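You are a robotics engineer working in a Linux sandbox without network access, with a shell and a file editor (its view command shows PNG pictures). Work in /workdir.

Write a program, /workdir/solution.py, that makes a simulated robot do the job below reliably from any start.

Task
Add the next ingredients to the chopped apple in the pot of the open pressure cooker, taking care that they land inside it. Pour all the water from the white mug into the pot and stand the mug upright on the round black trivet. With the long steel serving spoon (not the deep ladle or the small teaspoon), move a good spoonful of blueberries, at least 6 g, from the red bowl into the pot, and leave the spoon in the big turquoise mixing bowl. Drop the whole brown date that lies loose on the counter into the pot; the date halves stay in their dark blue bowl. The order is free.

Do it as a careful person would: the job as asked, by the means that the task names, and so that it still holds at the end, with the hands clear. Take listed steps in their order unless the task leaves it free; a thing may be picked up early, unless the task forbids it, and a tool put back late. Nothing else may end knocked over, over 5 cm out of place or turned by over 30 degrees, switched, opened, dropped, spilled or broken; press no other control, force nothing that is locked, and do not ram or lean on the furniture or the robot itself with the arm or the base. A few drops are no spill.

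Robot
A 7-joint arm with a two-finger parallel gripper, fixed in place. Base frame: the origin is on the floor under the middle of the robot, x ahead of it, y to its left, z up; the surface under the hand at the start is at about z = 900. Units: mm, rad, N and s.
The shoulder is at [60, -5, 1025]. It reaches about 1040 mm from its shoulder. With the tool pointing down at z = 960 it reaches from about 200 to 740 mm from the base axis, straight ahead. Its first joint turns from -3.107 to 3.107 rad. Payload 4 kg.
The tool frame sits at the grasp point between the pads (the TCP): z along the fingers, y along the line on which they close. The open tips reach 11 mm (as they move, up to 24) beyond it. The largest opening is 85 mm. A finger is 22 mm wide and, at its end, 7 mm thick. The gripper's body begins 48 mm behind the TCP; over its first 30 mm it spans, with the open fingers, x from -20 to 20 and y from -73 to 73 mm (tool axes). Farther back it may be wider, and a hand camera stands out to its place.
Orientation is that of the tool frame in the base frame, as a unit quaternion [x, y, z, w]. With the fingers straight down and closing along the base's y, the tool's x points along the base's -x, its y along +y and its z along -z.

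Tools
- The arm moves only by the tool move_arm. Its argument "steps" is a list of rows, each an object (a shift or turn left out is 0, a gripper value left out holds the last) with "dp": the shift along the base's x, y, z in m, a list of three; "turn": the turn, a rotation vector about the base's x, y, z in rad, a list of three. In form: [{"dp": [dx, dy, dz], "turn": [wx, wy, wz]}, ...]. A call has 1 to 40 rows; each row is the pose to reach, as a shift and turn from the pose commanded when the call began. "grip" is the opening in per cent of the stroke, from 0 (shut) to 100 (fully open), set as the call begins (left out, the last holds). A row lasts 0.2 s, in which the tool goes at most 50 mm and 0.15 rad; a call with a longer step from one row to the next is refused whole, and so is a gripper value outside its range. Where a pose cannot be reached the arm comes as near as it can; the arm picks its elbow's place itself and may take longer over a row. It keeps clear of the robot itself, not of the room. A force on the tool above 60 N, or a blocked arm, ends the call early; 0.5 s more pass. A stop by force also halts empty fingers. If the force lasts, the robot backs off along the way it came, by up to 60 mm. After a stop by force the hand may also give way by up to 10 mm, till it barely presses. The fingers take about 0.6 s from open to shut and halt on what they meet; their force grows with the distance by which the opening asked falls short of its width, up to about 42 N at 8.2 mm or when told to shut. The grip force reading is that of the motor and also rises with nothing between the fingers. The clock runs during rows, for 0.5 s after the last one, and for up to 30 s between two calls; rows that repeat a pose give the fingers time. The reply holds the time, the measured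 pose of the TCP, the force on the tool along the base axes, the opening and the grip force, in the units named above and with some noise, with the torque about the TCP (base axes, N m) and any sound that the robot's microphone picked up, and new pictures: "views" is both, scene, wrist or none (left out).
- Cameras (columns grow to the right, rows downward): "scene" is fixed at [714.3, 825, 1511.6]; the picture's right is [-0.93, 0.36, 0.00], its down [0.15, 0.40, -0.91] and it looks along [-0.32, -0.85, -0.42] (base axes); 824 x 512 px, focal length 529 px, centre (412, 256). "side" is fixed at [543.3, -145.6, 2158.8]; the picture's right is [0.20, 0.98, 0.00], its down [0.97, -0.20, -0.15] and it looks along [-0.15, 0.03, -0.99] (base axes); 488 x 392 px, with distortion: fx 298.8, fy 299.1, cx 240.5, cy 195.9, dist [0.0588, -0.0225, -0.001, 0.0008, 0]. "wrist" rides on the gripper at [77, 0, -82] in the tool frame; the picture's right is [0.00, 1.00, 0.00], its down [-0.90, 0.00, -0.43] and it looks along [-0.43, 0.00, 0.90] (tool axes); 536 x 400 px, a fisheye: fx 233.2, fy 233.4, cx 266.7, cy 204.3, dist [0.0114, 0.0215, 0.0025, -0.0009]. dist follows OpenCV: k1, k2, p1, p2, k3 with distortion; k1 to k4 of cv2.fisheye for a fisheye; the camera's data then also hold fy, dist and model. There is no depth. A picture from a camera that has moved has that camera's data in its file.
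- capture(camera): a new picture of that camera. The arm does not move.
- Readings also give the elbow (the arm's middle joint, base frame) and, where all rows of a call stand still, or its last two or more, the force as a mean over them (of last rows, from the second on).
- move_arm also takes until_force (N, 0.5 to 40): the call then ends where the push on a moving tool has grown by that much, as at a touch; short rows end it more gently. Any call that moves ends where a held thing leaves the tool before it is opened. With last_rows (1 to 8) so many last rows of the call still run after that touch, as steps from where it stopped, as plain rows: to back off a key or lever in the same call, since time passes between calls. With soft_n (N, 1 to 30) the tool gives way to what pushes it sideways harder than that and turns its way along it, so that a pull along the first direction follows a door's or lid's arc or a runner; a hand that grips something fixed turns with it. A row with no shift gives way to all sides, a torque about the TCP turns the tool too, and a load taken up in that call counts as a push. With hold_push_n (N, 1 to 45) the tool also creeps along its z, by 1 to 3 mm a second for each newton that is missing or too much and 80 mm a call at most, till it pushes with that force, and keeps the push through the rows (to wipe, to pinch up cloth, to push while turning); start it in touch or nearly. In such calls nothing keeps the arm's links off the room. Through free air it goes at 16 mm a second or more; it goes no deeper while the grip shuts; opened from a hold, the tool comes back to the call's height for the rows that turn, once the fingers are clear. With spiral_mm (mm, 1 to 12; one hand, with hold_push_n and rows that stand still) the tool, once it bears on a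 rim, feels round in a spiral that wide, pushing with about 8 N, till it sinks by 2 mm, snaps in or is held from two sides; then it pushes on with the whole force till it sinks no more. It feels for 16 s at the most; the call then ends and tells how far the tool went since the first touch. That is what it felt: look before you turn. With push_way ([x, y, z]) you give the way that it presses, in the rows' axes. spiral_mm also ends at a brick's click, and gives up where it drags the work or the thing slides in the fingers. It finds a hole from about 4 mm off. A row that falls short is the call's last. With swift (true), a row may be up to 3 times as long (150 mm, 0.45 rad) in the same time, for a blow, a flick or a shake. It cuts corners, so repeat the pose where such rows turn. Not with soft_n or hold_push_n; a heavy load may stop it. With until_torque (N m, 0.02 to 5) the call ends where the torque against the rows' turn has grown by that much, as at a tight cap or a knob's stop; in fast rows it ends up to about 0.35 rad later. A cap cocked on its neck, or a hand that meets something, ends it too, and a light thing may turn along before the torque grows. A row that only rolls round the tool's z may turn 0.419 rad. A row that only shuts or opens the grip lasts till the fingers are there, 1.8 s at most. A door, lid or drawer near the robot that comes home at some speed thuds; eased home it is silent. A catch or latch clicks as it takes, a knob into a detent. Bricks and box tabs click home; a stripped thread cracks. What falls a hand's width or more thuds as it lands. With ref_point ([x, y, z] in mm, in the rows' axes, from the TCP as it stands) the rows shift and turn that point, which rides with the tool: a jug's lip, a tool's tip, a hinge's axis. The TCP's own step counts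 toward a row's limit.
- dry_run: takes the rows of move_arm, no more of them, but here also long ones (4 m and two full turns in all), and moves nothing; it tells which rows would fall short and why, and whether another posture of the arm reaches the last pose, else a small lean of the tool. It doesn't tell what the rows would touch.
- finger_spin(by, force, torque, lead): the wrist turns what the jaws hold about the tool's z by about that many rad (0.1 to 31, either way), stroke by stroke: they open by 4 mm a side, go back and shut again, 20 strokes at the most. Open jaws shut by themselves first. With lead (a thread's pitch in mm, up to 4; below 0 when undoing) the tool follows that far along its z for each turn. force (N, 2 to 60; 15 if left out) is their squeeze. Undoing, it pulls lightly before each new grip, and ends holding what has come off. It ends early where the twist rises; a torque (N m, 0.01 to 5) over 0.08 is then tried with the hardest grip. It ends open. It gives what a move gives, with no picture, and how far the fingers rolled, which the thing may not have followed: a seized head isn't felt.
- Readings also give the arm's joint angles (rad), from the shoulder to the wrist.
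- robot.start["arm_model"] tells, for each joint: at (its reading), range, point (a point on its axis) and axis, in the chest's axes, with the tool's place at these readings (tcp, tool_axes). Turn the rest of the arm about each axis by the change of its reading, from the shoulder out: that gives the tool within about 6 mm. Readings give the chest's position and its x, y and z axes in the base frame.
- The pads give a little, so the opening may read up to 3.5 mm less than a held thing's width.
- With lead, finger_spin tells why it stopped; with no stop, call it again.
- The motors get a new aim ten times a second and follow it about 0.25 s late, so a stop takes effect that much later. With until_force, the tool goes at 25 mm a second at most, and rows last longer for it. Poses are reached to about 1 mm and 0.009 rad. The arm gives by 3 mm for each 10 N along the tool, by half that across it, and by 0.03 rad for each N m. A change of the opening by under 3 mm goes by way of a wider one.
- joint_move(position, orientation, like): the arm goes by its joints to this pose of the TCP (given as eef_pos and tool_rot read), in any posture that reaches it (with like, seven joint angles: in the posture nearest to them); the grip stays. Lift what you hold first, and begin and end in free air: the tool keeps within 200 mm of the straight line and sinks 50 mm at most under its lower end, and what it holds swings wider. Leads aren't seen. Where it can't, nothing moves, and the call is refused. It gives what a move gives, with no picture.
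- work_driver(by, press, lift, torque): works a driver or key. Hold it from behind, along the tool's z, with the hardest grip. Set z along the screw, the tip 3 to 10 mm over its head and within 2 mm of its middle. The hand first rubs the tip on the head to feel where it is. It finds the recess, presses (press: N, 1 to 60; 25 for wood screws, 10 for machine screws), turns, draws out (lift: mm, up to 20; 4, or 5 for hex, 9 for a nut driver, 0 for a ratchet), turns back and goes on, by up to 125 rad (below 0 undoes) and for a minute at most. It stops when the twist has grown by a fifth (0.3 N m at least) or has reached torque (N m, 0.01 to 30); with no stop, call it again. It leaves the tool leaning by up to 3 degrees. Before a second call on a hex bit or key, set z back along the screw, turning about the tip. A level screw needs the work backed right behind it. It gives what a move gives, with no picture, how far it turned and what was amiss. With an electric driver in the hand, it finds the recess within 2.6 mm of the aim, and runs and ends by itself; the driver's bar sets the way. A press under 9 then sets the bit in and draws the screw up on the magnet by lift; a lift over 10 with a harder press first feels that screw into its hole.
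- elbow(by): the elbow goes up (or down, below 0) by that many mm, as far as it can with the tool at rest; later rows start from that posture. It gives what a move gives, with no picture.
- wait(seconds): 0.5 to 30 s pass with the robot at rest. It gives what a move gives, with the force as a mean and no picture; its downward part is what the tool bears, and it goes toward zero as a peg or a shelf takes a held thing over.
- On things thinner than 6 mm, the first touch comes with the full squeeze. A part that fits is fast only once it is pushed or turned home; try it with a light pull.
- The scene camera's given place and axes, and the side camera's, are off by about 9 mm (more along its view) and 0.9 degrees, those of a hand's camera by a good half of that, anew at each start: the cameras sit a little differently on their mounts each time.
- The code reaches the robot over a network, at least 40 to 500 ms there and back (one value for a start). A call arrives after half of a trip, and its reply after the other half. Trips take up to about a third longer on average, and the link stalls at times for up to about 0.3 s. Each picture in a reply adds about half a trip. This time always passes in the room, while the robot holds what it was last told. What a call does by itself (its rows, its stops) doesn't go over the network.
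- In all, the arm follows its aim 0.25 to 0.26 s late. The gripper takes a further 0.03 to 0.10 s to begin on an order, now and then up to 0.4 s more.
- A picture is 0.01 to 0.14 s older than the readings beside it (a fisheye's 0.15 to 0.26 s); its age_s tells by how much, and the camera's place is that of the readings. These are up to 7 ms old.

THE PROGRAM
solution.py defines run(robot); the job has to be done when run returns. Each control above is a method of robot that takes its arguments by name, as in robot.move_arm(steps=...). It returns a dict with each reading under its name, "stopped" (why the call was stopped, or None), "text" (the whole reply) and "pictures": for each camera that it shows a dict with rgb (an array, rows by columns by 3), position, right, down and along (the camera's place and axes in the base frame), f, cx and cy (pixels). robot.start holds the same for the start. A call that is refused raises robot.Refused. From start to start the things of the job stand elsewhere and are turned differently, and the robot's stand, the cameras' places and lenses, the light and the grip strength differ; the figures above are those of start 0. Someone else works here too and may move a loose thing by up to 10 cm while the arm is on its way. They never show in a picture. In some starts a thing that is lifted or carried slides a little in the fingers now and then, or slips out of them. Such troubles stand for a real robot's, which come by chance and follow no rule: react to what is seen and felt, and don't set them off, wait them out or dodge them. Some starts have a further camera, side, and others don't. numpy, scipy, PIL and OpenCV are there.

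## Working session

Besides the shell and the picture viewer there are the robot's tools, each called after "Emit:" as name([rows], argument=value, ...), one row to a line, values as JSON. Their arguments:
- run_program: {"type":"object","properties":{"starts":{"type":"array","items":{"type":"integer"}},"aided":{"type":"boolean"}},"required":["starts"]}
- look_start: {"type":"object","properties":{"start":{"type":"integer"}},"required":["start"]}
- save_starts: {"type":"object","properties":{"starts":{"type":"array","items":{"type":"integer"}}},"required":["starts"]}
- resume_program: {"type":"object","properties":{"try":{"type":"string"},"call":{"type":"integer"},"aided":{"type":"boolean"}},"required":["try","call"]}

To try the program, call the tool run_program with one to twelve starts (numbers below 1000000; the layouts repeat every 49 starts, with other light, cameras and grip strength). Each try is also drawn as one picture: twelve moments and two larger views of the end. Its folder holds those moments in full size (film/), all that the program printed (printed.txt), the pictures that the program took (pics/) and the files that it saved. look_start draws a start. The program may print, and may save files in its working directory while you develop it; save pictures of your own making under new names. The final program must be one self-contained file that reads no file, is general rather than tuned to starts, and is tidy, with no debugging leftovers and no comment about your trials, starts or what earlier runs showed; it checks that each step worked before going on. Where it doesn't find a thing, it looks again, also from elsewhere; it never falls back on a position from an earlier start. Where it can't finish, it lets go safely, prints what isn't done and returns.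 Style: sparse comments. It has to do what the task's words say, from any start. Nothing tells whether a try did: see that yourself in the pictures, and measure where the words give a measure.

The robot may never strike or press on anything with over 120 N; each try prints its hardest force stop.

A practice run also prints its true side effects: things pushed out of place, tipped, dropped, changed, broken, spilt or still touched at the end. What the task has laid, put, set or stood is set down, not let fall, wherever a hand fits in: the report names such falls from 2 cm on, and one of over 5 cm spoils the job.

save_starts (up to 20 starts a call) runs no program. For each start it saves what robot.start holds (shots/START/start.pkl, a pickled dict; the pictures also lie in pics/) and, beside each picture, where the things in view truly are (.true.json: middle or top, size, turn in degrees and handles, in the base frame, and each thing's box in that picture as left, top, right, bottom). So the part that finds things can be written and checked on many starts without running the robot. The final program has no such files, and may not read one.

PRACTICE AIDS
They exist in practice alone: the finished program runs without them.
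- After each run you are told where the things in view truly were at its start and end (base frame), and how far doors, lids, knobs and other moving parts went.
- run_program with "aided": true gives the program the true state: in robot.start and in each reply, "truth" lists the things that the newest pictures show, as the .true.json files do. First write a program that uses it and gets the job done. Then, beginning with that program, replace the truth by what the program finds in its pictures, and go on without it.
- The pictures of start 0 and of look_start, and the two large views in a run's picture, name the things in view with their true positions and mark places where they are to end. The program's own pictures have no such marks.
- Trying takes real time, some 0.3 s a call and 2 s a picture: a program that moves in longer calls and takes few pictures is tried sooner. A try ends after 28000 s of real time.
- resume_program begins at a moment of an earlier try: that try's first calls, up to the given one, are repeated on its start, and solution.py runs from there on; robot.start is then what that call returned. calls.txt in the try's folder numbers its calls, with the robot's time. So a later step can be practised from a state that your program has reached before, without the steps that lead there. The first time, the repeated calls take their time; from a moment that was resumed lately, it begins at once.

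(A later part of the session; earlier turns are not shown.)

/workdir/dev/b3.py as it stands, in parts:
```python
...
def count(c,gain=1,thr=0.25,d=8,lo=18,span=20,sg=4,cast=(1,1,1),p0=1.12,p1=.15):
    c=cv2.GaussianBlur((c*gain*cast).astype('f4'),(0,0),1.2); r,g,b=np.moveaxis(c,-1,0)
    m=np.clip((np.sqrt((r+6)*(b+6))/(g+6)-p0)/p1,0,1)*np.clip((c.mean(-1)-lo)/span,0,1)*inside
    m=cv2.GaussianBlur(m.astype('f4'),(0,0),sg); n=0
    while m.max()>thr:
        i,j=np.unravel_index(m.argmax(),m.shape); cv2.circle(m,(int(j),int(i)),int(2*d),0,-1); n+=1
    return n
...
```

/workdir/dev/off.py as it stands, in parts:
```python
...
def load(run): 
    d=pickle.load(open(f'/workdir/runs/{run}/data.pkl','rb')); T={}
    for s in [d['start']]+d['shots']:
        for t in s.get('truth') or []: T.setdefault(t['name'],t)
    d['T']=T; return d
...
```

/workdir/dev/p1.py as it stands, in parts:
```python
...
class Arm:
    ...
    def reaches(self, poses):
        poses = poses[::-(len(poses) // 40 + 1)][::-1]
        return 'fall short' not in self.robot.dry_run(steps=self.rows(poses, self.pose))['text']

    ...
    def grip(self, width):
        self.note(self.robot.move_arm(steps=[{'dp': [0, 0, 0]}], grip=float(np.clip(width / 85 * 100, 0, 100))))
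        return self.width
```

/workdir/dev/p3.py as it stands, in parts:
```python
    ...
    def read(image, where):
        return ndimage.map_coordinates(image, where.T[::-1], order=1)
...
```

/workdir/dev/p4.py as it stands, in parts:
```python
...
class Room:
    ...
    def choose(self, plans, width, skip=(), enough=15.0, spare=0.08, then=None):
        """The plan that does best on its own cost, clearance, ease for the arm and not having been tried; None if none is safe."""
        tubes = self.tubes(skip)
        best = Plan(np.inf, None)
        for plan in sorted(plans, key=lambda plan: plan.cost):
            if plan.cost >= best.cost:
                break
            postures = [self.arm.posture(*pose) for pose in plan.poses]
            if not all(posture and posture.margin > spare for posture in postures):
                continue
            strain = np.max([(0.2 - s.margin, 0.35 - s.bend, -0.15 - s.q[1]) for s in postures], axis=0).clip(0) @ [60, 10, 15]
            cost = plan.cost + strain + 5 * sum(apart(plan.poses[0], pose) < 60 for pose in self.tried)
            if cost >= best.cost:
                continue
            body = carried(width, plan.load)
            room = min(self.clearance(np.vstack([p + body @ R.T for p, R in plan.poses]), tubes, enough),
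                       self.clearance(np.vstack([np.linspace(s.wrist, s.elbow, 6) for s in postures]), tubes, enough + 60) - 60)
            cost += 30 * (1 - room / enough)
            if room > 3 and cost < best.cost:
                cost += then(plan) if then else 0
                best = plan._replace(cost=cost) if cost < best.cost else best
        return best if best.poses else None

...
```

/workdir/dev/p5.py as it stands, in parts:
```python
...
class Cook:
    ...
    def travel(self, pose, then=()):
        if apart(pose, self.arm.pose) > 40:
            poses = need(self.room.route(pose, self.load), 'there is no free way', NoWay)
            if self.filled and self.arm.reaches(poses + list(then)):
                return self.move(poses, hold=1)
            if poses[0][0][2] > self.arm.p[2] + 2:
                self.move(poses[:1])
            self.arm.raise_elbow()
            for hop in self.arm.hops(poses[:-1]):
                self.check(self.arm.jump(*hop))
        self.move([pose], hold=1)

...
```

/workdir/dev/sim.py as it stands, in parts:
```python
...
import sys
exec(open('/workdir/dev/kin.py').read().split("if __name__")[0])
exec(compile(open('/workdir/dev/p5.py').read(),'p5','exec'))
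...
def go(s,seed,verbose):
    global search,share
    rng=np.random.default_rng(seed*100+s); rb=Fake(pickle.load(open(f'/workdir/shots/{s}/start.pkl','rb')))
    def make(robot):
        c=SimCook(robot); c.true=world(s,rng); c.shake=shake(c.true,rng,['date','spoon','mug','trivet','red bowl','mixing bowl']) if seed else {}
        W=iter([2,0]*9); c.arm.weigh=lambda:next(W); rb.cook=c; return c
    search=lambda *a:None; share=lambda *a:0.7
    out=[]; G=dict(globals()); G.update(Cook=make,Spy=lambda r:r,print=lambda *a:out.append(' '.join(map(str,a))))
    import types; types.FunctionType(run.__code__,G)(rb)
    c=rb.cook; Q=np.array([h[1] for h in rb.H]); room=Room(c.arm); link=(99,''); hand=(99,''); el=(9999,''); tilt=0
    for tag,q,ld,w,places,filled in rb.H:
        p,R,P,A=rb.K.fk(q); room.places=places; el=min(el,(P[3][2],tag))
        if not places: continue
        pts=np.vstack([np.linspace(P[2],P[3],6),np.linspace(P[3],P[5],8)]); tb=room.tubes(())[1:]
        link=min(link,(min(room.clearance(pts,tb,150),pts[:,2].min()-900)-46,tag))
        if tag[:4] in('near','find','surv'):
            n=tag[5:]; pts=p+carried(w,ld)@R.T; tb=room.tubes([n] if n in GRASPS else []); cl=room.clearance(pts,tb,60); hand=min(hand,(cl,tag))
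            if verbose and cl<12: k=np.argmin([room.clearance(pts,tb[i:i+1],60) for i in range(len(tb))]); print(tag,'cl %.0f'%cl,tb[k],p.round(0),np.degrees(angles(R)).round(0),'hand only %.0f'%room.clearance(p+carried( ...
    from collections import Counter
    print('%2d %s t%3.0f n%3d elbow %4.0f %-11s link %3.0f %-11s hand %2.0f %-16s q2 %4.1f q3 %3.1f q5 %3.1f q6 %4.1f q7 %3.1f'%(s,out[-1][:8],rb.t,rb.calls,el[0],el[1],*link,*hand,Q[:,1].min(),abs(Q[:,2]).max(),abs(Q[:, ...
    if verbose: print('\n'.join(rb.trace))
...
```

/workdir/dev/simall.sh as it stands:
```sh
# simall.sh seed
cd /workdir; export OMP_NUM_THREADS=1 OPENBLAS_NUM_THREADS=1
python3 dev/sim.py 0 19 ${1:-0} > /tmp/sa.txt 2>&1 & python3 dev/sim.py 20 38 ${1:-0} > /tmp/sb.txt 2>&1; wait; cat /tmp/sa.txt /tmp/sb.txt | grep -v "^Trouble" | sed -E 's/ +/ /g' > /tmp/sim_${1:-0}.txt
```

```bash
cd /workdir; cp dev/p5.py dev/old/p5_v29.py; cp dev/p4.py dev/old/p4_v29.py; cp /tmp/sim_2.txt /tmp/sim_2_old.txt; python3 - <<'EOF'
def sub(f,a,b,n=1):
    f='/workdir/dev/'+f
    s=open(f).read(); assert s.count(a)>=1,(f,a); open(f,'w').write(s.replace(a,b) if n==0 else s.replace(a,b,n))
sub('p5.py',"            if self.filled and self.arm.reaches(poses + list(then)):","            if self.filled and self.load.name == 'spoon' and self.arm.reaches(poses + list(then)):")
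sub('p4.py',"strain = np.max([(0.2 - s.margin, 0.35 - s.bend, -0.15 - s.q[1]) for s in postures], axis=0).clip(0) @ [60, 10, 15]",
 "strains = [(0.2 - s.margin, 0.35 - s.bend, -0.15 - s.q[1], 0.55 - s.q[3]) for s in postures]\n            strain = np.max(strains, axis=0).clip(0) @ [60, 10, 15, 30]")
sub('sim.py',"        if not places: continue\n","        if not places: continue\n        if filled and ld and tag=='near pot': tilt=max(tilt,np.degrees(np.arccos(min(1,(R@ld.grip[1].T)[2,2])))*(ld.name=='mug'))\n")
sub('sim.py',"'q1 %.1f w%.0f'%(abs(Q[:,0]).max(),rb.wob)","'q1 %.1f w%.0f tilt %.0f q4 %.2f'%(abs(Q[:,0]).max(),rb.wob,tilt,Q[:,3].min())")
EOF
sh dev/simall.sh 2; cut -c1-190 /tmp/sim_2.txt
```

```text
 0 All done t389 n159 elbow 1273 pour link 57 take mug hand 28 near pot q2 -0.4 q3 0.8 q5 1.2 q6 0.5 q7 2.5 q1 1.7 w0 tilt 2 q4 0.69 r*3
 1 All done t436 n174 elbow 1250 pour link 99 hand 17 near pot q2 -0.4 q3 1.2 q5 1.0 q6 0.6 q7 3.0 q1 1.6 w0 tilt 3 q4 0.62 r*6
 2 All done t405 n166 elbow 1223 pour link 95 pour hand 29 near pot q2 -0.4 q3 0.9 q5 1.2 q6 0.5 q7 2.4 q1 1.5 w0 tilt 4 q4 0.55 r*2
 3 All done t381 n152 elbow 1229 pour link 97 pour hand 16 near pot q2 -0.7 q3 0.8 q5 1.2 q6 0.4 q7 2.5 q1 1.8 w0 tilt 1 q4 0.55 r*4
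 4 All done t408 n164 elbow 1218 pour link 99 hand 16 near date q2 -0.4 q3 1.3 q5 1.1 q6 0.3 q7 2.5 q1 1.5 w0 tilt 4 q4 0.55 r*2
 5 All done t430 n170 elbow 1224 pour link 99 hand 16 near pot q2 -0.6 q3 1.3 q5 1.2 q6 0.5 q7 2.9 q1 1.6 w0 tilt 1 q4 0.61 r*4
 6 All done t367 n146 elbow 1192 pour link 66 take mug hand 16 near pot q2 -0.4 q3 0.9 q5 1.1 q6 0.5 q7 2.4 q1 2.2 w0 tilt 3 q4 0.48 r*2
 7 All done t388 n158 elbow 1252 pour link 99 hand 17 near pot q2 -0.4 q3 1.0 q5 1.0 q6 0.5 q7 2.5 q1 1.6 w0 tilt 4 q4 0.84 r*2
 8 All done t393 n158 elbow 1250 pour link 99 hand 11 near red bowl q2 -0.4 q3 1.2 q5 1.2 q6 0.4 q7 2.5 q1 1.8 w0 tilt 0 q4 0.55 r*4
 9 All done t403 n163 elbow 1261 pour link 99 hand 16 near pot q2 -0.4 q3 0.9 q5 1.3 q6 0.4 q7 2.9 q1 1.7 w0 tilt 2 q4 0.77 r*7
10 All done t387 n157 elbow 1214 pour link 90 pour hand 16 near pot q2 -0.4 q3 0.8 q5 1.1 q6 0.5 q7 2.4 q1 1.7 w0 tilt 4 q4 0.59 r*2
11 All done t389 n157 elbow 1252 pour link 99 hand 17 near pot q2 -0.4 q3 1.0 q5 1.2 q6 0.4 q7 2.5 q1 2.0 w0 tilt 3 q4 0.31 r*6
12 All done t434 n171 elbow 1262 pour link 99 hand 16 near pot q2 -0.6 q3 0.9 q5 1.3 q6 0.6 q7 2.8 q1 1.9 w0 tilt 2 q4 0.87 r*9
13 All done t367 n149 elbow 1215 pour link 92 pour hand 17 near pot q2 -0.4 q3 0.9 q5 1.2 q6 0.2 q7 2.5 q1 1.7 w0 tilt 2 q4 0.62 r*2
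14 All done t396 n161 elbow 1240 pour link 63 take mug hand 16 near pot q2 -0.4 q3 1.0 q5 1.0 q6 0.5 q7 2.6 q1 1.6 w0 tilt 3 q4 0.54 r*2
15 All done t400 n162 elbow 1250 pour link 99 hand 16 near pot q2 -0.4 q3 1.2 q5 1.2 q6 0.5 q7 2.5 q1 1.7 w0 tilt 3 q4 0.55 r*4
16 All done t422 n172 elbow 1255 near mug link 99 hand 17 near pot q2 -0.4 q3 1.6 q5 1.2 q6 0.5 q7 2.9 q1 1.7 w0 tilt 3 q4 0.74 r*3
17 All done t399 n160 elbow 1252 pour link 99 hand 17 near pot q2 -0.6 q3 0.9 q5 1.3 q6 0.7 q7 2.7 q1 1.8 w0 tilt 3 q4 0.55 r*5
18 All done t422 n166 elbow 1257 pour link 99 hand 16 near red bowl q2 -0.5 q3 1.2 q5 1.2 q6 0.6 q7 2.9 q1 1.7 w0 tilt 2 q4 0.91 r*6
19 All done t416 n168 elbow 1220 pour link 99 hand 16 near pot q2 -0.4 q3 1.3 q5 1.2 q6 0.5 q7 2.8 q1 1.6 w0 tilt 0 q4 0.55 r*3
20 All done t404 n161 elbow 1273 pour link 99 hand 26 near trivet q2 -0.4 q3 1.0 q5 1.2 q6 0.5 q7 2.8 q1 1.7 w0 tilt 5 q4 0.88 r*2
21 All done t418 n167 elbow 1234 pour link 99 hand 16 near pot q2 -0.4 q3 1.0 q5 1.2 q6 0.6 q7 3.0 q1 1.6 w0 tilt 3 q4 0.56 r*2
22 All done t374 n152 elbow 1228 pour link 97 pour hand 17 near pot q2 -0.7 q3 1.0 q5 1.1 q6 0.0 q7 2.5 q1 1.8 w0 tilt 2 q4 0.68 r*4
23 All done t379 n155 elbow 1252 pour link 99 hand 16 near pot q2 -0.4 q3 0.9 q5 1.5 q6 0.6 q7 2.5 q1 1.6 w0 tilt 0 q4 0.55 r*3
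24 All done t391 n158 elbow 1252 pour link 99 hand 17 near pot q2 -0.4 q3 0.9 q5 1.2 q6 0.4 q7 2.6 q1 1.6 w0 tilt 2 q4 0.71 r*3
25 All done t375 n151 elbow 1237 pour link 55 near mug hand 17 near pot q2 -0.4 q3 0.8 q5 1.2 q6 0.7 q7 3.0 q1 1.7 w0 tilt 0 q4 0.61 r*3
26 All done t394 n161 elbow 1250 pour link 99 hand 17 near pot q2 -0.4 q3 1.2 q5 1.2 q6 0.5 q7 2.5 q1 1.6 w0 tilt 3 q4 0.61 r*2
27 All done t442 n179 elbow 1262 take mug link 62 take mug hand 14 near pot q2 -0.5 q3 1.3 q5 1.2 q6 0.4 q7 3.0 q1 1.7 w0 tilt 3 q4 0.56 r*5
28 All done t374 n153 elbow 1228 pour link 99 hand 17 near pot q2 -0.5 q3 0.8 q5 1.1 q6 -0.1 q7 2.5 q1 1.6 w0 tilt 2 q4 0.71 r*4
29 All done t389 n158 elbow 1228 pour link 99 hand 16 near pot q2 -0.7 q3 1.0 q5 1.2 q6 0.6 q7 2.5 q1 1.7 w0 tilt 4 q4 0.71 r*5
30 All done t405 n162 elbow 1196 pour link 82 pour hand 24 near red bowl q2 -0.4 q3 0.9 q5 1.1 q6 0.7 q7 2.4 q1 1.6 w0 tilt 2 q4 0.48 r*2
31 All done t407 n163 elbow 1257 pour link 96 take spoon hand 17 near pot q2 -0.4 q3 1.2 q5 1.2 q6 0.6 q7 2.8 q1 1.7 w0 tilt 0 q4 0.89 r*4
32 All done t390 n157 elbow 1257 pour link 99 hand 15 find trivet q2 -0.4 q3 1.2 q5 1.3 q6 0.5 q7 2.7 q1 1.7 w0 tilt 0 q4 0.87 r*2
33 All done t378 n154 elbow 1228 pour link 99 hand 17 near pot q2 -0.4 q3 0.9 q5 1.3 q6 0.6 q7 2.5 q1 1.6 w0 tilt 2 q4 0.71 r*3
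34 All done t424 n164 elbow 1250 pour link 99 hand 16 near date q2 -0.8 q3 1.2 q5 1.2 q6 0.6 q7 3.0 q1 1.7 w0 tilt 0 q4 0.69 r*10
35 All done t393 n161 elbow 1228 pour link 99 hand 16 near pot q2 -0.4 q3 1.2 q5 1.6 q6 0.5 q7 2.7 q1 1.6 w0 tilt 2 q4 0.71 r*3
36 All done t415 n168 elbow 1213 pour link 70 near mug hand 5 near pot q2 -0.4 q3 1.3 q5 1.0 q6 0.5 q7 2.9 q1 1.7 w0 tilt 4 q4 0.42 r*3
37 All done t393 n157 elbow 1242 pour link 99 hand 16 near pot q2 -0.4 q3 1.2 q5 1.2 q6 0.6 q7 3.0 q1 1.7 w0 tilt 5 q4 0.76 r*2
38 All done t424 n172 elbow 1250 pour link 99 hand 17 near pot q2 -0.4 q3 1.2 q5 1.1 q6 0.6 q7 2.9 q1 1.6 w0 tilt 2 q4 0.87 r*5
```

```bash
cd /workdir; ls dev; wc -l dev/p*.py; cat dev/mk.sh
```

```text
acc.pkl
anom.py
b1.py
b2.py
b3.py
base.py
berries.pkl
c1.py
c10.py
c2.py
c3.py
c4.py
c5.py
c6.py
c7.py
c8.py
c9.py
d1.py
d2.py
dbg.py
el.py
f1.py
f2.py
f3.py
f4.py
f5.py
g.py
h1.py
h10.py
h11.py
h12.py
h2.py
h3.py
h4.py
h5.py
h6.py
h7.py
h8.py
h9.py
kin.py
lay.py
lg.sh
look.py
m5.pkl
mk.sh
mkfall.py
mont.py
mounts.pkl
off.py
old
p0.py
p1.py
p2.py
p3.py
p4.py
p5.py
q1.py
s1.py
s2.py
s3.py
s4.py
s5.py
s6.py
sc.py
sc2.py
sh.py
sim.py
simall.sh
spoononly.py
summ.py
t1.py
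t2.py
t3.py
t4.py
t5.py
t6.py
x23.py
zoom.py
  122 dev/p0.py
  126 dev/p1.py
  143 dev/p2.py
  226 dev/p3.py
  273 dev/p4.py
  422 dev/p5.py
 1312 total
cd /workdir; cat dev/p0.py dev/p1.py dev/p2.py dev/p3.py dev/p4.py dev/dbg.py dev/p5.py > solution.py; python3 -c "import ast;ast.parse(open('solution.py').read())"
```

```bash
cd /workdir; cat dev/p5.py | head -520
```

```text
# ---------------------------------------------------------------- the job

class Trouble(Exception):
    pass


class NoWay(Trouble):
    pass


def need(value, trouble, kind=Trouble):
    if not value:
        raise kind(trouble)
    return value


# opening round the thing, those to try on it (a date is soft), the widths it may have, and the least slide that is acted on
Grasp = namedtuple('Grasp', 'opening squeezes least most play')
GRASPS = {'date': Grasp(DATE_OPENING, [21, 19, 17], 16, 34, None), 'spoon': Grasp(SPOON_OPENING, [0], 1, 22, 5),
          'mug': Grasp(85, [0], 68, 83, 7)}
# places to look from: azimuth, radius, height, turn of the heading, lean
LOOK_ROUND = [(a, 400, 350, 0, 20) for a in (60, 25, -10, -45, -80)] + [(a, 400, 350, 0, 50) for a in (-45, 0, 45)]
LOOK_AGAIN = [(a, 340, 400, 0, 5) for a in (-100, -60, -20, 20, 60)] + [(a, 380, 420, 0, 42) for a in (55, 15, -25, -70)]
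# round a dropped spoon: how far to its side, how far short of it, lean
LOOK_DOWN = [(-130, 100, 20), (0, 190, 35), (130, 100, 20), (0, 40, 15)]
# berries to move; one weighs about half a gram
SPOONFUL = 16


class Cook:
    def __init__(self, robot):
        self.robot, self.arm = robot, Arm(robot)
        self.room = Room(self.arm)
        self.mount = np.zeros(6)
        self.load, self.filled = None, False
        self.view, self.origin, self.dropped, self.way_in = None, None, None, []
        self.on_spoon, self.in_pot, self.full_weight = 0, 0, None

    # moving

    def holds(self, name, force=1.0):
        return GRASPS[name].least < self.arm.width < GRASPS[name].most and self.arm.reply['finger_force'] > force

    def load_pose(self):
        return compose(self.arm.pose, inverse(self.load.grip))

    def under_hand(self):
        p, R = self.load_pose()
        return Place(at(p, COUNTER), bearing([0, 0], R[:, 0]), 0)

    def check(self, free=True):
        if not free:
            self.arm.wait(0.6)
        if self.load and not self.holds(self.load.name):
            name = self.load.name
            self.room.places[name] = self.under_hand()
            self.dropped = self.under_hand()._replace(p=self.load_pose()[0]) if name == 'spoon' else None
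            self.load, self.filled = None, False
            raise Trouble('the %s slipped out' % name)
        need(free, 'the arm was stopped')

    def move(self, poses, speed=120.0, spin=0.45, **options):
        if self.arm.reply['elbow'][2] < COUNTER + 220:
            self.arm.raise_elbow()
        self.check(self.arm.move(poses, speed, spin, **options))

    def feel(self, poses, force=2.5):
        """Move gently; true if something was touched on the way."""
        free = self.arm.move(poses, 25, 0.25, ramp=0, until_force=force)
        if not free:
            self.arm.wait(0.6)
        self.check()
        return not free

    def travel(self, pose, then=()):
        if apart(pose, self.arm.pose) > 40:
            poses = need(self.room.route(pose, self.load), 'there is no free way', NoWay)
            if self.filled and self.load.name == 'spoon' and self.arm.reaches(poses + list(then)):
                return self.move(poses, hold=1)
            if poses[0][0][2] > self.arm.p[2] + 2:
                self.move(poses[:1])
            self.arm.raise_elbow()
            for hop in self.arm.hops(poses[:-1]):
                self.check(self.arm.jump(*hop))
        self.move([pose], hold=1)

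    def back_out(self):
        """Return along the way by which the hand came to a thing."""
        poses, self.way_in = self.way_in, []
        if poses:
            nearest = np.argmin([apart(pose, self.arm.pose) for pose in poses])
            self.move(poses[max(nearest - 1, 0)::-1], 90, hold=1)

    # looking

    def picture(self):
        held = [load_points(self.load)] if self.load else []
        self.view = View(self.robot.capture(camera='wrist')['pictures']['wrist'], self.mount, self.arm.width, held)
        self.robot.note(self)  # DEV
        return self.view

    def sweep(self, stops):
        views = []
        for azimuth, radius, height, heading, lean in stops:
            lean = angles(self.load.grip[1])[1] if self.filled else rad(lean)
            pose = at(self.arm.shoulder + radius * flat(rad(azimuth)), COUNTER + height), tool(rad(azimuth + heading), lean)
            with suppress(NoWay, self.robot.Refused):
                if self.room.places:
                    self.travel(pose)
                else:
                    self.check(self.arm.jump(*pose))
                    self.arm.wait(0.5)
                views.append(self.picture())
        return views or [self.picture()]

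    def locate(self, views, name, centre=None, reach=None):
        if centre is None:
            centre, reach = at(self.arm.shoulder, COUNTER), 950 if name == 'pot' else 800
        place = search(views, name, centre, reach, taken=self.room.tubes([name]))
        if place:
            if len(views) == 1:
                place = refine(views[0], name, place)
            finder = {'mug': mug_handle, 'pot': cooker_lid}.get(name)
            self.room.places[name] = finder(views, place) if finder else place
            self.robot.seen(name, self.room.places[name])  # DEV
        return place

    def survey(self):
        """Look over the counter, calibrate the camera on these views, and locate everything."""
        views = []
        for stops in (LOOK_ROUND, LOOK_AGAIN):
            views += self.sweep(stops)
            pot = search(views, 'pot', at(self.arm.shoulder, COUNTER), 950)
            if pot:
                a = np.degrees(self.arm.azimuth(pot.p))
                views += self.sweep([(a - 45, 450, 250, 75, 15), (a - 25, 360, 250, 0, 0), (a - 30, 420, 250, -75, 15)])
                agreeing = calibrate(views, self.mount)
                self.robot.say('calib', agreeing, self.mount.round(5))  # DEV
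                if all([self.locate(views, name) for name in SHAPES]) and agreeing > 150:
                    return
        need('pot' in self.room.places, 'the pot was not found')

    def find_propped_spoon(self):
        p = self.dropped.p
        azimuth, radius, height = self.arm.azimuth(p), gap(self.arm.shoulder, p), max(p[2] - COUNTER + 130, 210)
        self.robot.tag = 'fallen %d' % len(self.robot.log)  # DEV
        views = self.sweep([(np.degrees(azimuth + side / radius), radius - back, height, 0, lean) for side, back, lean in LOOK_DOWN])
        place = propped_spoon(views, self.dropped)
        self.robot.say('PROPPED', self.dropped, place, self.robot.truth.get('serving spoon'))  # DEV
        self.room.places['spoon'] = place or self.dropped._replace(p=at(p, COUNTER))
        self.dropped = place and self.dropped
        return place

    def find(self, name):
        """Look for a thing where it was last seen, then from elsewhere, and then all over the counter."""
        if name == 'spoon' and self.dropped and self.find_propped_spoon():
            return
        self.robot.tag = 'find ' + name  # DEV
        for attempt in range(3):
            if attempt == 2 or name not in self.room.places:
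                need(self.locate(self.sweep(LOOK_AGAIN), name), 'the %s was not found' % name)
            with suppress(NoWay):
                pose = need(self.room.viewpoint(name, self.load, self.filled), 'there is no viewpoint', NoWay).poses[0]
                self.room.tried.append(pose)
                self.travel(pose)
                if self.locate([self.picture()], name, self.room.places[name].p, 140):
                    self.room.tried.pop()
                    return
        raise Trouble('the %s was not found' % name)

    def confirm(self, name, leeway=8):
        """A thing's place in a new picture, or None if it is not where it was."""
        old = self.room.places[name]
        view = self.picture()
        new = old if old.pitch else refine(view, name, old)
        self.robot.seen(name, new)  # DEV
        return new if new.score > 0.22 and gap(new.p, old.p) < leeway else None

    def note_slide(self):
        """Correct the grip and the way ahead if the last picture shows the load to have slid; gives how far it has."""
        old = self.load
        new = old and old.name in RIMS and refit(self.view, old, self.arm.pose)
        if old and old.name in RIMS: self.robot.held(old, new or old, self.arm.pose, refit.score)  # DEV
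        slide = np.linalg.norm(load_points(new) - load_points(old), axis=1).max() if new else 0
        if new and slide > GRASPS[old.name].play:
            self.load = new
            self.way_in[:] = [compose(compose(pose, inverse(old.grip)), new.grip) for pose in self.way_in]
        return slide

    def approach(self, name, planner):
        """Go to the start of a plan for a thing and look again from there; gives the plan's poses."""
        if not self.load or name not in self.room.places:
            self.find(name)
        for _ in range(4):
            poses = need(planner(), 'there is no room at the ' + name).poses
            self.robot.tag = 'near ' + name  # DEV
            self.travel(poses[0], poses[1:])
            place = self.confirm(name)
            if place:
                change = compose(frame(place), inverse(frame(self.room.places[name])))
                self.room.places[name] = place
                self.way_in = [compose(change, pose) for pose in poses]
            if self.note_slide() < 25 and place:
                return self.way_in
            self.way_in = []
            if not place:
                self.find(name)
        raise Trouble('the %s is not where it was' % name)

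    # handling

    def take(self, name):
        if name == 'mug' and 'trivet' not in self.room.places:
            self.find('trivet')
        self.arm.grip(GRASPS[name].opening)
        poses = self.approach(name, getattr(self.room, 'take_' + name))
        self.robot.tag = 'take ' + name  # DEV
        for pose in poses[1:]:
            self.feel([pose])
            need(self.confirm(name), 'the %s was moved' % name)
            need(np.linalg.norm(self.arm.p - pose[0]) < 4, 'something is in the way at the ' + name)
        for width in GRASPS[name].squeezes:
            self.arm.grip(width)
            if self.holds(name, 3.0):
                break
        need(self.holds(name), 'the %s was missed' % name)
        place = self.room.places.pop(name)
        p, R = compose(inverse(frame(place)), self.arm.pose)
        heading, lean, _ = angles(R)
        heading *= name == 'mug'
        grip = at(flat(heading) * (p @ flat(heading)), p[2]), tool(heading, lean)
        self.load, self.filled, self.way_in = Load(name, grip, grip), name == 'mug', []
        self.origin = self.origin if place.pitch else self.load_pose()
        self.move([shifted(self.arm.pose, 40 * UP)], 60, hold=1)
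        if place.pitch:
            self.move([(self.arm.p + 20 * UP, rz(place.yaw) @ ry(rad(CARRY_PITCH)) @ grip[1])], 60, 0.3, hold=1)
            self.on_spoon, self.dropped = self.berries_on_spoon(), None
            self.filled = self.on_spoon > 0
        elif name in RIMS:
            self.picture()
            self.note_slide()
        self.check_grip(10)

    def check_grip(self, sag=20):
        """Put back a mug that has sunk between the pads, or an empty spoon that sits rolled and would turn over."""
        name, (p, R), first = self.load
        rolled = name == 'spoon' and not self.filled and (abs(angles(R)[2]) > 0.05 or self.arm.width < 5)
        if rolled or name == 'mug' and p[2] - first[0][2] > sag:
            self.put_back()
            raise Trouble('the %s sat badly between the pads' % name)

    def let_go(self):
        """Open on a load that has been set down, and lift the hand off it."""
        name, self.load, self.filled, self.way_in = self.load.name, None, False, []
        self.arm.grip(GRASPS[name].opening)
        back = -flat(angles(self.arm.R)[0]) * (name == 'mug')
        self.move([shifted(self.arm.pose, d * back + z * UP) for d, z in ((42, 8), (60, 110))], 70, hold=1)

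    def put_back(self):
        """Set the load down near where it was taken, or else on what lies below it."""
        with suppress(Trouble, self.robot.Refused):
            self.back_out()
            poses = need(self.room.set_down(self.load, self.origin), 'there is no room').poses
            if gap(self.arm.p, poses[0][0]) > 60:
                self.travel(poses[0], poses[1:])
            self.move(poses[1:], 60)
        if self.load:
            self.feel([(at(self.arm.p, COUNTER + self.load.first[0][2] - 3), self.arm.R)], 3)
            self.room.places[self.load.name] = self.under_hand()
            self.let_go()

    # the steps

    def brown_in_pot(self):
        return share(self.view, 'brown', self.room.places['pot'].p + APPLE_HEIGHT * UP, 85)

    def drop_date(self):
        poses = self.approach('pot', lambda: self.room.drop_date(self.load))
        self.robot.tag = 'drop'  # DEV
        before = self.brown_in_pot()
        if self.arm.move(poses[1:], 120, 0.45, hold=1):
            self.arm.grip(DATE_OPENING)
        else:
            self.arm.wait(0.6)
            need(not self.holds('date'), 'the arm was stopped')
        self.load = None
        self.back_out()
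        self.picture()
        self.robot.say('DATE', before, self.brown_in_pot())  # DEV
        if self.brown_in_pot() < before + 0.008:
            need(not self.locate(self.sweep(LOOK_AGAIN), 'date'), 'the date missed the pot')
            print('The date does not show among the apple, but it is not on the counter.')

    def berries_on_spoon(self):
        self.picture()
        self.note_slide()
        count = count_berries(self.view, self.load_pose())
        self.robot.say('COUNT', count)  # DEV
        return count

    def scoop(self):
        poses = self.approach('red bowl', lambda: self.room.scoop(self.load))
        self.robot.tag = 'scoop'  # DEV
        self.check_grip()
        for part in (poses[1:3], poses[3:4]):
            self.move(part, 80, hold=1)
            need(self.confirm('red bowl', 12), 'the red bowl was moved')
        self.feel(poses[4:5])
        self.move(poses[5:], 45, 0.4, hold=1)
        self.way_in = []
        self.robot.tag = 'count'  # DEV
        self.on_spoon = self.berries_on_spoon()
        self.filled = self.on_spoon > 0

    def spoon_berries(self):
        for _ in range(3):
            if not self.filled or self.in_pot + self.on_spoon < SPOONFUL:
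                self.scoop()
        for _ in range(3):
            poses = self.approach('pot', lambda: self.room.tip_spoon(self.load))
            self.robot.tag = 'tip'  # DEV
            self.move(poses[1:3], 80)
            self.move(poses[3:], 80, 0.35, hold=4)
            self.back_out()
            left = self.berries_on_spoon()
            self.in_pot, self.on_spoon = self.in_pot + self.on_spoon - left, left
            if not left:
                break
        self.filled = False
        need(self.in_pot >= SPOONFUL, 'too few berries are in the pot')

    def lay_spoon(self):
        poses = self.approach('mixing bowl', lambda: self.room.lay_spoon(self.load))
        self.robot.tag = 'lay'  # DEV
        for i in (1, 2):
            self.move(poses[i:i + 1], 60, hold=1)
            need(self.confirm('mixing bowl', 12), 'the mixing bowl was moved')
            self.note_slide()
        self.feel(poses[3:])
        p, R = self.load_pose()
        self.room.clutter += [(*(p + s * R[:, 0])[:2], 0, 15, (p + s * R[:, 0])[2] + 10 - COUNTER) for s in range(-134, 0, 20)]
        self.let_go()
        bare = share(self.picture(), 'teal', self.room.places['mixing bowl'].p + 15 * UP, 70)
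        self.robot.say('LAID', bare)  # DEV
        need(0.5 < bare < 0.93, 'the spoon is not in the mixing bowl')

    def pour_water(self):
        poses = self.approach('pot', lambda: self.room.pour(self.load))
        self.robot.tag = 'pour'  # DEV
        self.check_grip()
        self.full_weight = self.full_weight or self.arm.weigh()
        self.move(poses[1:3], 80, 0.3)
        self.move(poses[3:8], 80, 0.18)
        self.move(poses[8:], 80, 0.3)
        self.arm.wait(7)
        self.picture()  # DEV
        self.back_out()
        weight = self.arm.weigh()
        self.robot.say('WEIGHT', self.full_weight, weight)  # DEV
        need(weight < self.full_weight - 0.5, 'the mug has not become lighter')
        self.filled = False

    def stand_mug(self):
        poses = self.approach('trivet', lambda: self.room.stand_mug(self.load))
        self.robot.tag = 'stand'  # DEV
        self.move(poses[1:3], 100, hold=1)
        self.picture()
        self.note_slide()
        need(self.feel([shifted(poses[-1], -15 * UP)], 3), 'the mug did not meet the trivet')
        middle = self.room.places['trivet'].p
        showing = search([self.picture()], 'trivet', middle, 120, 0.25)
        need(not showing or gap(showing.p, middle) < 35, 'the trivet was moved')
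        self.let_go()
        if not self.locate([self.picture()], 'trivet', middle, 140):
            self.find('trivet')
        top = self.room.places['trivet'].p + TRIVET_HEIGHT * UP
        mug = self.locate([self.view], 'mug', top, 140)
        need(mug and gap(mug.p, top) < 45, 'the mug does not stand on the trivet')

    def attempt(self, name, step):
        """Do a step with a thing in the hand, taking it up again if need be; true if the step worked."""
        for tries in range(6):
            try:
                self.room.tried += self.way_in[:1]
                if self.way_in and not self.load:
                    self.arm.grip(GRASPS[name].opening)
                self.back_out()
                if not self.load:
                    if tries == 3:
                        self.room.places.pop(name, None)
                    self.take(name)
                step()
                return True
            except (Trouble, self.robot.Refused) as trouble:
                print('Trouble:', trouble)
                self.robot.say('TROUBLE', trouble)  # DEV
                self.picture()  # DEV
        self.dropped = None
        return False


def run(robot):
    robot = Spy(robot)  # DEV
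    cook = Cook(robot)
    jobs = {'date': [(cook.drop_date, 'drop the date into the pot')],
            'spoon': [(cook.spoon_berries, 'spoon blueberries into the pot'), (cook.lay_spoon, 'leave the spoon in the mixing bowl')],
            'mug': [(cook.pour_water, 'pour the water into the pot'), (cook.stand_mug, 'stand the mug on the trivet')]}
    try:
        cook.survey()
        for name, steps in 2 * list(jobs.items()):
            while steps and cook.attempt(name, steps[0][0]):
                steps.pop(0)
            if cook.load:
                cook.put_back()
        cook.back_out()
    except (Trouble, robot.Refused) as trouble:
        print('Trouble:', trouble)
    finally: robot.save()  # DEV
    left = [what for steps in jobs.values() for _, what in steps]
    print('Not done: ' + '; '.join(left) if left else 'All done.')
```

```bash
cd /workdir; cat dev/p0.py dev/p1.py
```

```text
from collections import namedtuple
from contextlib import suppress
from functools import lru_cache
from itertools import product

import cv2
import numpy as np
from scipy import ndimage
from scipy.optimize import least_squares, minimize
from scipy.spatial.transform import Rotation

COUNTER = 900.0
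UP = np.array([0.0, 0.0, 1.0])
DOWN = np.diag([1.0, -1.0, -1.0])
rad = np.radians


# ---------------------------------------------------------------- geometry

def flat(angle):
    angle = np.asarray(angle, float)
    return np.stack([np.cos(angle), np.sin(angle), 0 * angle], -1)


def wrap(angle):
    return (angle + np.pi) % (2 * np.pi) - np.pi


def at(place, z):
    return np.array([place[0], place[1], z], float)


def gap(a, b):
    return float(np.hypot(a[0] - b[0], a[1] - b[1]))


def bearing(a, b):
    return float(np.arctan2(b[1] - a[1], b[0] - a[0]))


def turn(vector):
    return Rotation.from_rotvec(vector).as_matrix()


def turn_of(matrix):
    return Rotation.from_matrix(matrix).as_rotvec()


def rx(a):
    return turn([a, 0, 0])


def ry(a):
    return turn([0, a, 0])


def rz(a):
    return turn([0, 0, a])


def compose(a, b):
    return a[0] + a[1] @ b[0], a[1] @ b[1]


def inverse(pose):
    return -pose[1].T @ pose[0], pose[1].T


def shifted(pose, by):
    return pose[0] + by, pose[1]


def apart(a, b):
    return np.linalg.norm(a[0] - b[0]) + 100 * np.linalg.norm(turn_of(a[1] @ b[1].T))


def pinned(point, to, R):
    """The pose with these axes that has a point of its own at a place."""
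    return to - R @ point, R


def tool(heading, lean, bank=0.0):
    """Tool axes with the camera ahead and the fingers leaning from straight down toward the heading."""
    return rz(heading) @ rx(bank) @ ry(-lean) @ DOWN


def angles(R):
    heading, bank, pitch = Rotation.from_matrix(R @ DOWN).as_euler('ZXY')
    return heading, -pitch, bank


# ---------------------------------------------------------------- the hand

CAMERA_AT = np.array([77.0, 0.0, -82.0])
CAMERA_AXES = np.array([[0, -0.903, -0.43], [1, 0, 0], [0, -0.43, 0.903]])


def fingertip(width):
    """How far the fingertips reach beyond the TCP."""
    return np.sqrt(57 ** 2 - (min(width, 85) / 2 - 5) ** 2) - 32.5


def hand_boxes(width):
    """Pads, linkages, palm and what lies behind them, as (x0, x1, y0, y1, z0, z1) in the tool frame."""
    w, tip = width / 2, fingertip(width)
    return [(-11, 11, w, w + 8, tip - 38, tip), (-11, 11, -w - 8, -w, tip - 38, tip),
            (-19, 19, w, w + 31, -100, tip - 37), (-19, 19, -w - 31, -w, -100, tip - 37),
            (-20, 20, -64, 64, -100, -57), (-42, 42, -42, 42, -310, -100),
            (-58, -35, -20, 20, -123, -87), (60, 102, -22, 22, -116, -76), (38, 80, -46, 46, -168, -138)]


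def box_points(box, step):
    axes = [np.linspace(a, b, int((b - a) / step) + 2) for a, b in np.reshape(box, (3, 2))]
    points = np.stack(np.meshgrid(*axes, indexing='ij'), -1)
    shell = np.ones(points.shape[:3], bool)
    shell[1:-1, 1:-1, 1:-1] = False
    return points[shell]


@lru_cache
def hand_points(width):
    return np.vstack([box_points(box, 16) for box in hand_boxes(width) + [(-20, 20, -40, 40, -57, -48)]])


# ---------------------------------------------------------------- arm

# Joint angles, their least margin to a limit, how far the wrist is bent down, and the ends of the forearm.
# With too little bend the wrist is near its singularity, and a move by the joints could roll the forearm over.
Posture = namedtuple('Posture', 'q margin bend elbow wrist')


class Arm:
    def __init__(self, robot):
        self.robot = robot
        model, chest = robot.start['arm_model'], np.array(robot.start['chest position'])
        points = np.array(model['point']) + chest
        self.shoulder = at(points[0], points[1][2])
        self.links = np.linalg.norm(np.diff([points[1], points[3], points[5], model['tcp'] + chest], axis=0), axis=1)
        self.limits = np.array(model['range'], float)
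        self.limits[1, 0] = -0.65  # leaning back any farther, the elbow would swing out to the side
        self.note(robot.start)

    def note(self, reply):
        self.reply = reply
        self.p = np.array(reply['eef_pos'], float)
        self.R = Rotation.from_quat(reply['tool_rot']).as_matrix()
        self.width = reply['width']
        return reply

    @property
    def pose(self):
        return self.p, self.R

    def azimuth(self, p):
        return bearing(self.shoulder, p)

    def posture(self, p, R):
        """The arm at a pose with its elbow up, or None if it is out of reach."""
        upper, fore, hand = self.links
        reach = p - hand * R[:, 2] - self.shoulder
        d = np.linalg.norm(reach)
        if not abs(upper - fore) + 1 < d < upper + fore - 8:
            return None
        q4 = np.arccos((d * d - upper ** 2 - fore ** 2) / (2 * upper * fore))
        q1 = self.azimuth(p) + wrap(np.arctan2(reach[1], reach[0]) - self.azimuth(p))
        q2 = np.arccos(reach[2] / d) - np.arctan2(fore * np.sin(q4), upper + fore * np.cos(q4))
        wrist = (rz(q1) @ ry(q2 + q4)).T @ R @ rz(np.pi)
        q5, q6, q7 = Rotation.from_matrix(wrist).as_euler('ZYZ')
        if abs(q5) > np.pi / 2 and q6 < 0.45:
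            q5, q6, q7 = wrap(q5 + np.pi), -q6, wrap(q7 + np.pi)
        q = np.array([q1, q2, 0, q4, -q5, q6, -q7])
        margin = np.minimum(q - self.limits[:, 0], self.limits[:, 1] - q).min()
        elbow = self.shoulder + upper * (np.sin(q2) * flat(q1) + np.cos(q2) * UP)
        return Posture(q, margin, q6 * np.cos(q5), elbow, self.shoulder + reach)

    def jump(self, p, R):
        """Go by the joints, which also puts the elbow back up; failing that by rows, or into any posture."""
        goal = {'position': list(map(float, p)), 'orientation': Rotation.from_matrix(R).as_quat().tolist()}
        posture = self.posture(p, R)
        if posture.bend > 0.2:
            with suppress(self.robot.Refused):
                return not self.note(self.robot.joint_move(like=posture.q.tolist(), **goal))['stopped']
        way = self.arc(self.pose, (p, R))
        return self.move(way) if self.reaches(way) else not self.note(self.robot.joint_move(**goal))['stopped']

    def hops(self, poses):
        """Those of the poses that are needed for moves by the joints to stay near the way."""
        kept = poses[:1]
        for pose, after in zip(poses, poses[1:]):
            if max(abs(self.posture(*after).q - self.posture(*kept[-1]).q) / [1.0, 0.5, 1, 0.5, 0.6, 0.5, 1.2]) > 1:
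                kept.append(pose)
        return kept[1:] + poses[-1:]

    def raise_elbow(self):
        posture = self.posture(*self.pose)
        if posture and self.reply['elbow'][2] < posture.elbow[2] - 20:
            self.note(self.robot.elbow(by=300))

    def arc(self, start, end):
        """Poses on a way round the robot's base that does not wind the wrist through its stop."""
        def polar(p, R):
            heading, lean, bank = angles(R)
            a = self.azimuth(p)
            return np.array([a, gap(self.shoulder, p), p[2], wrap(heading - a), lean, bank])
        a, b = polar(*start), polar(*end)
        n = int(max(abs(b - a) / [0.1, 50, 50, 0.25, 0.25, 0.25])) + 1
        return [(at(self.shoulder + r * flat(az), z), tool(az + heading, lean, bank))
                for az, r, z, heading, lean, bank in np.linspace(a, b, n + 1)[1:]]

    def rows(self, poses, origin):
        return [{'dp': ((p - origin[0]) / 1000).tolist(), 'turn': turn_of(R @ origin[1].T).tolist()} for p, R in poses]

    def reaches(self, poses):
        poses = poses[::-(len(poses) // 40 + 1)][::-1]
        return 'fall short' not in self.robot.dry_run(steps=self.rows(poses, self.pose))['text']

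    def move(self, poses, speed=220.0, spin=0.68, ramp=0.4, hold=0, **options):
        """Run through the poses at no more than speed (mm/s) and spin (rad/s); true if nothing stopped the arm."""
        poses = [(self.p, self.R)] + [(np.asarray(p, float), R) for p, R in poses]
        turns = [turn_of(b[1] @ a[1].T) for a, b in zip(poses, poses[1:])]
        spans = [max(np.linalg.norm(b[0] - a[0]) / speed, np.linalg.norm(w) / spin, 1e-4)
                 for a, b, w in zip(poses, poses[1:], turns)]
        clock = np.r_[0, np.cumsum(spans)]
        n = int(np.ceil((clock[-1] + ramp) / 0.2))
        pace = np.minimum(1, np.minimum(np.arange(n) + 0.5, n - 0.5 - np.arange(n)) * 0.2 / max(ramp, 1e-6))
        way = []
        for t in np.cumsum(pace) / pace.sum() * clock[-1]:
            i = min(np.searchsorted(clock, t, 'right') - 1, len(spans) - 1)
            f = (t - clock[i]) / spans[i]
            way.append((poses[i][0] + f * (poses[i + 1][0] - poses[i][0]), turn(f * turns[i]) @ poses[i][1]))
        way += way[-1:] * hold
        origin = poses[0]
        for i in range(0, len(way), 40):
            reply = self.note(self.robot.move_arm(steps=self.rows(way[i:i + 40], origin), **options))
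            if reply['stopped'] or 'out of reach' in reply['text']:
                return False
            origin = way[i:i + 40][-1]
        return True

    def wait(self, seconds):
        return self.note(self.robot.wait(seconds=seconds))

    def weigh(self):
        return -self.wait(2.0)['mean force'][2]

    def grip(self, width):
        self.note(self.robot.move_arm(steps=[{'dp': [0, 0, 0]}], grip=float(np.clip(width / 85 * 100, 0, 100))))
        return self.width
```

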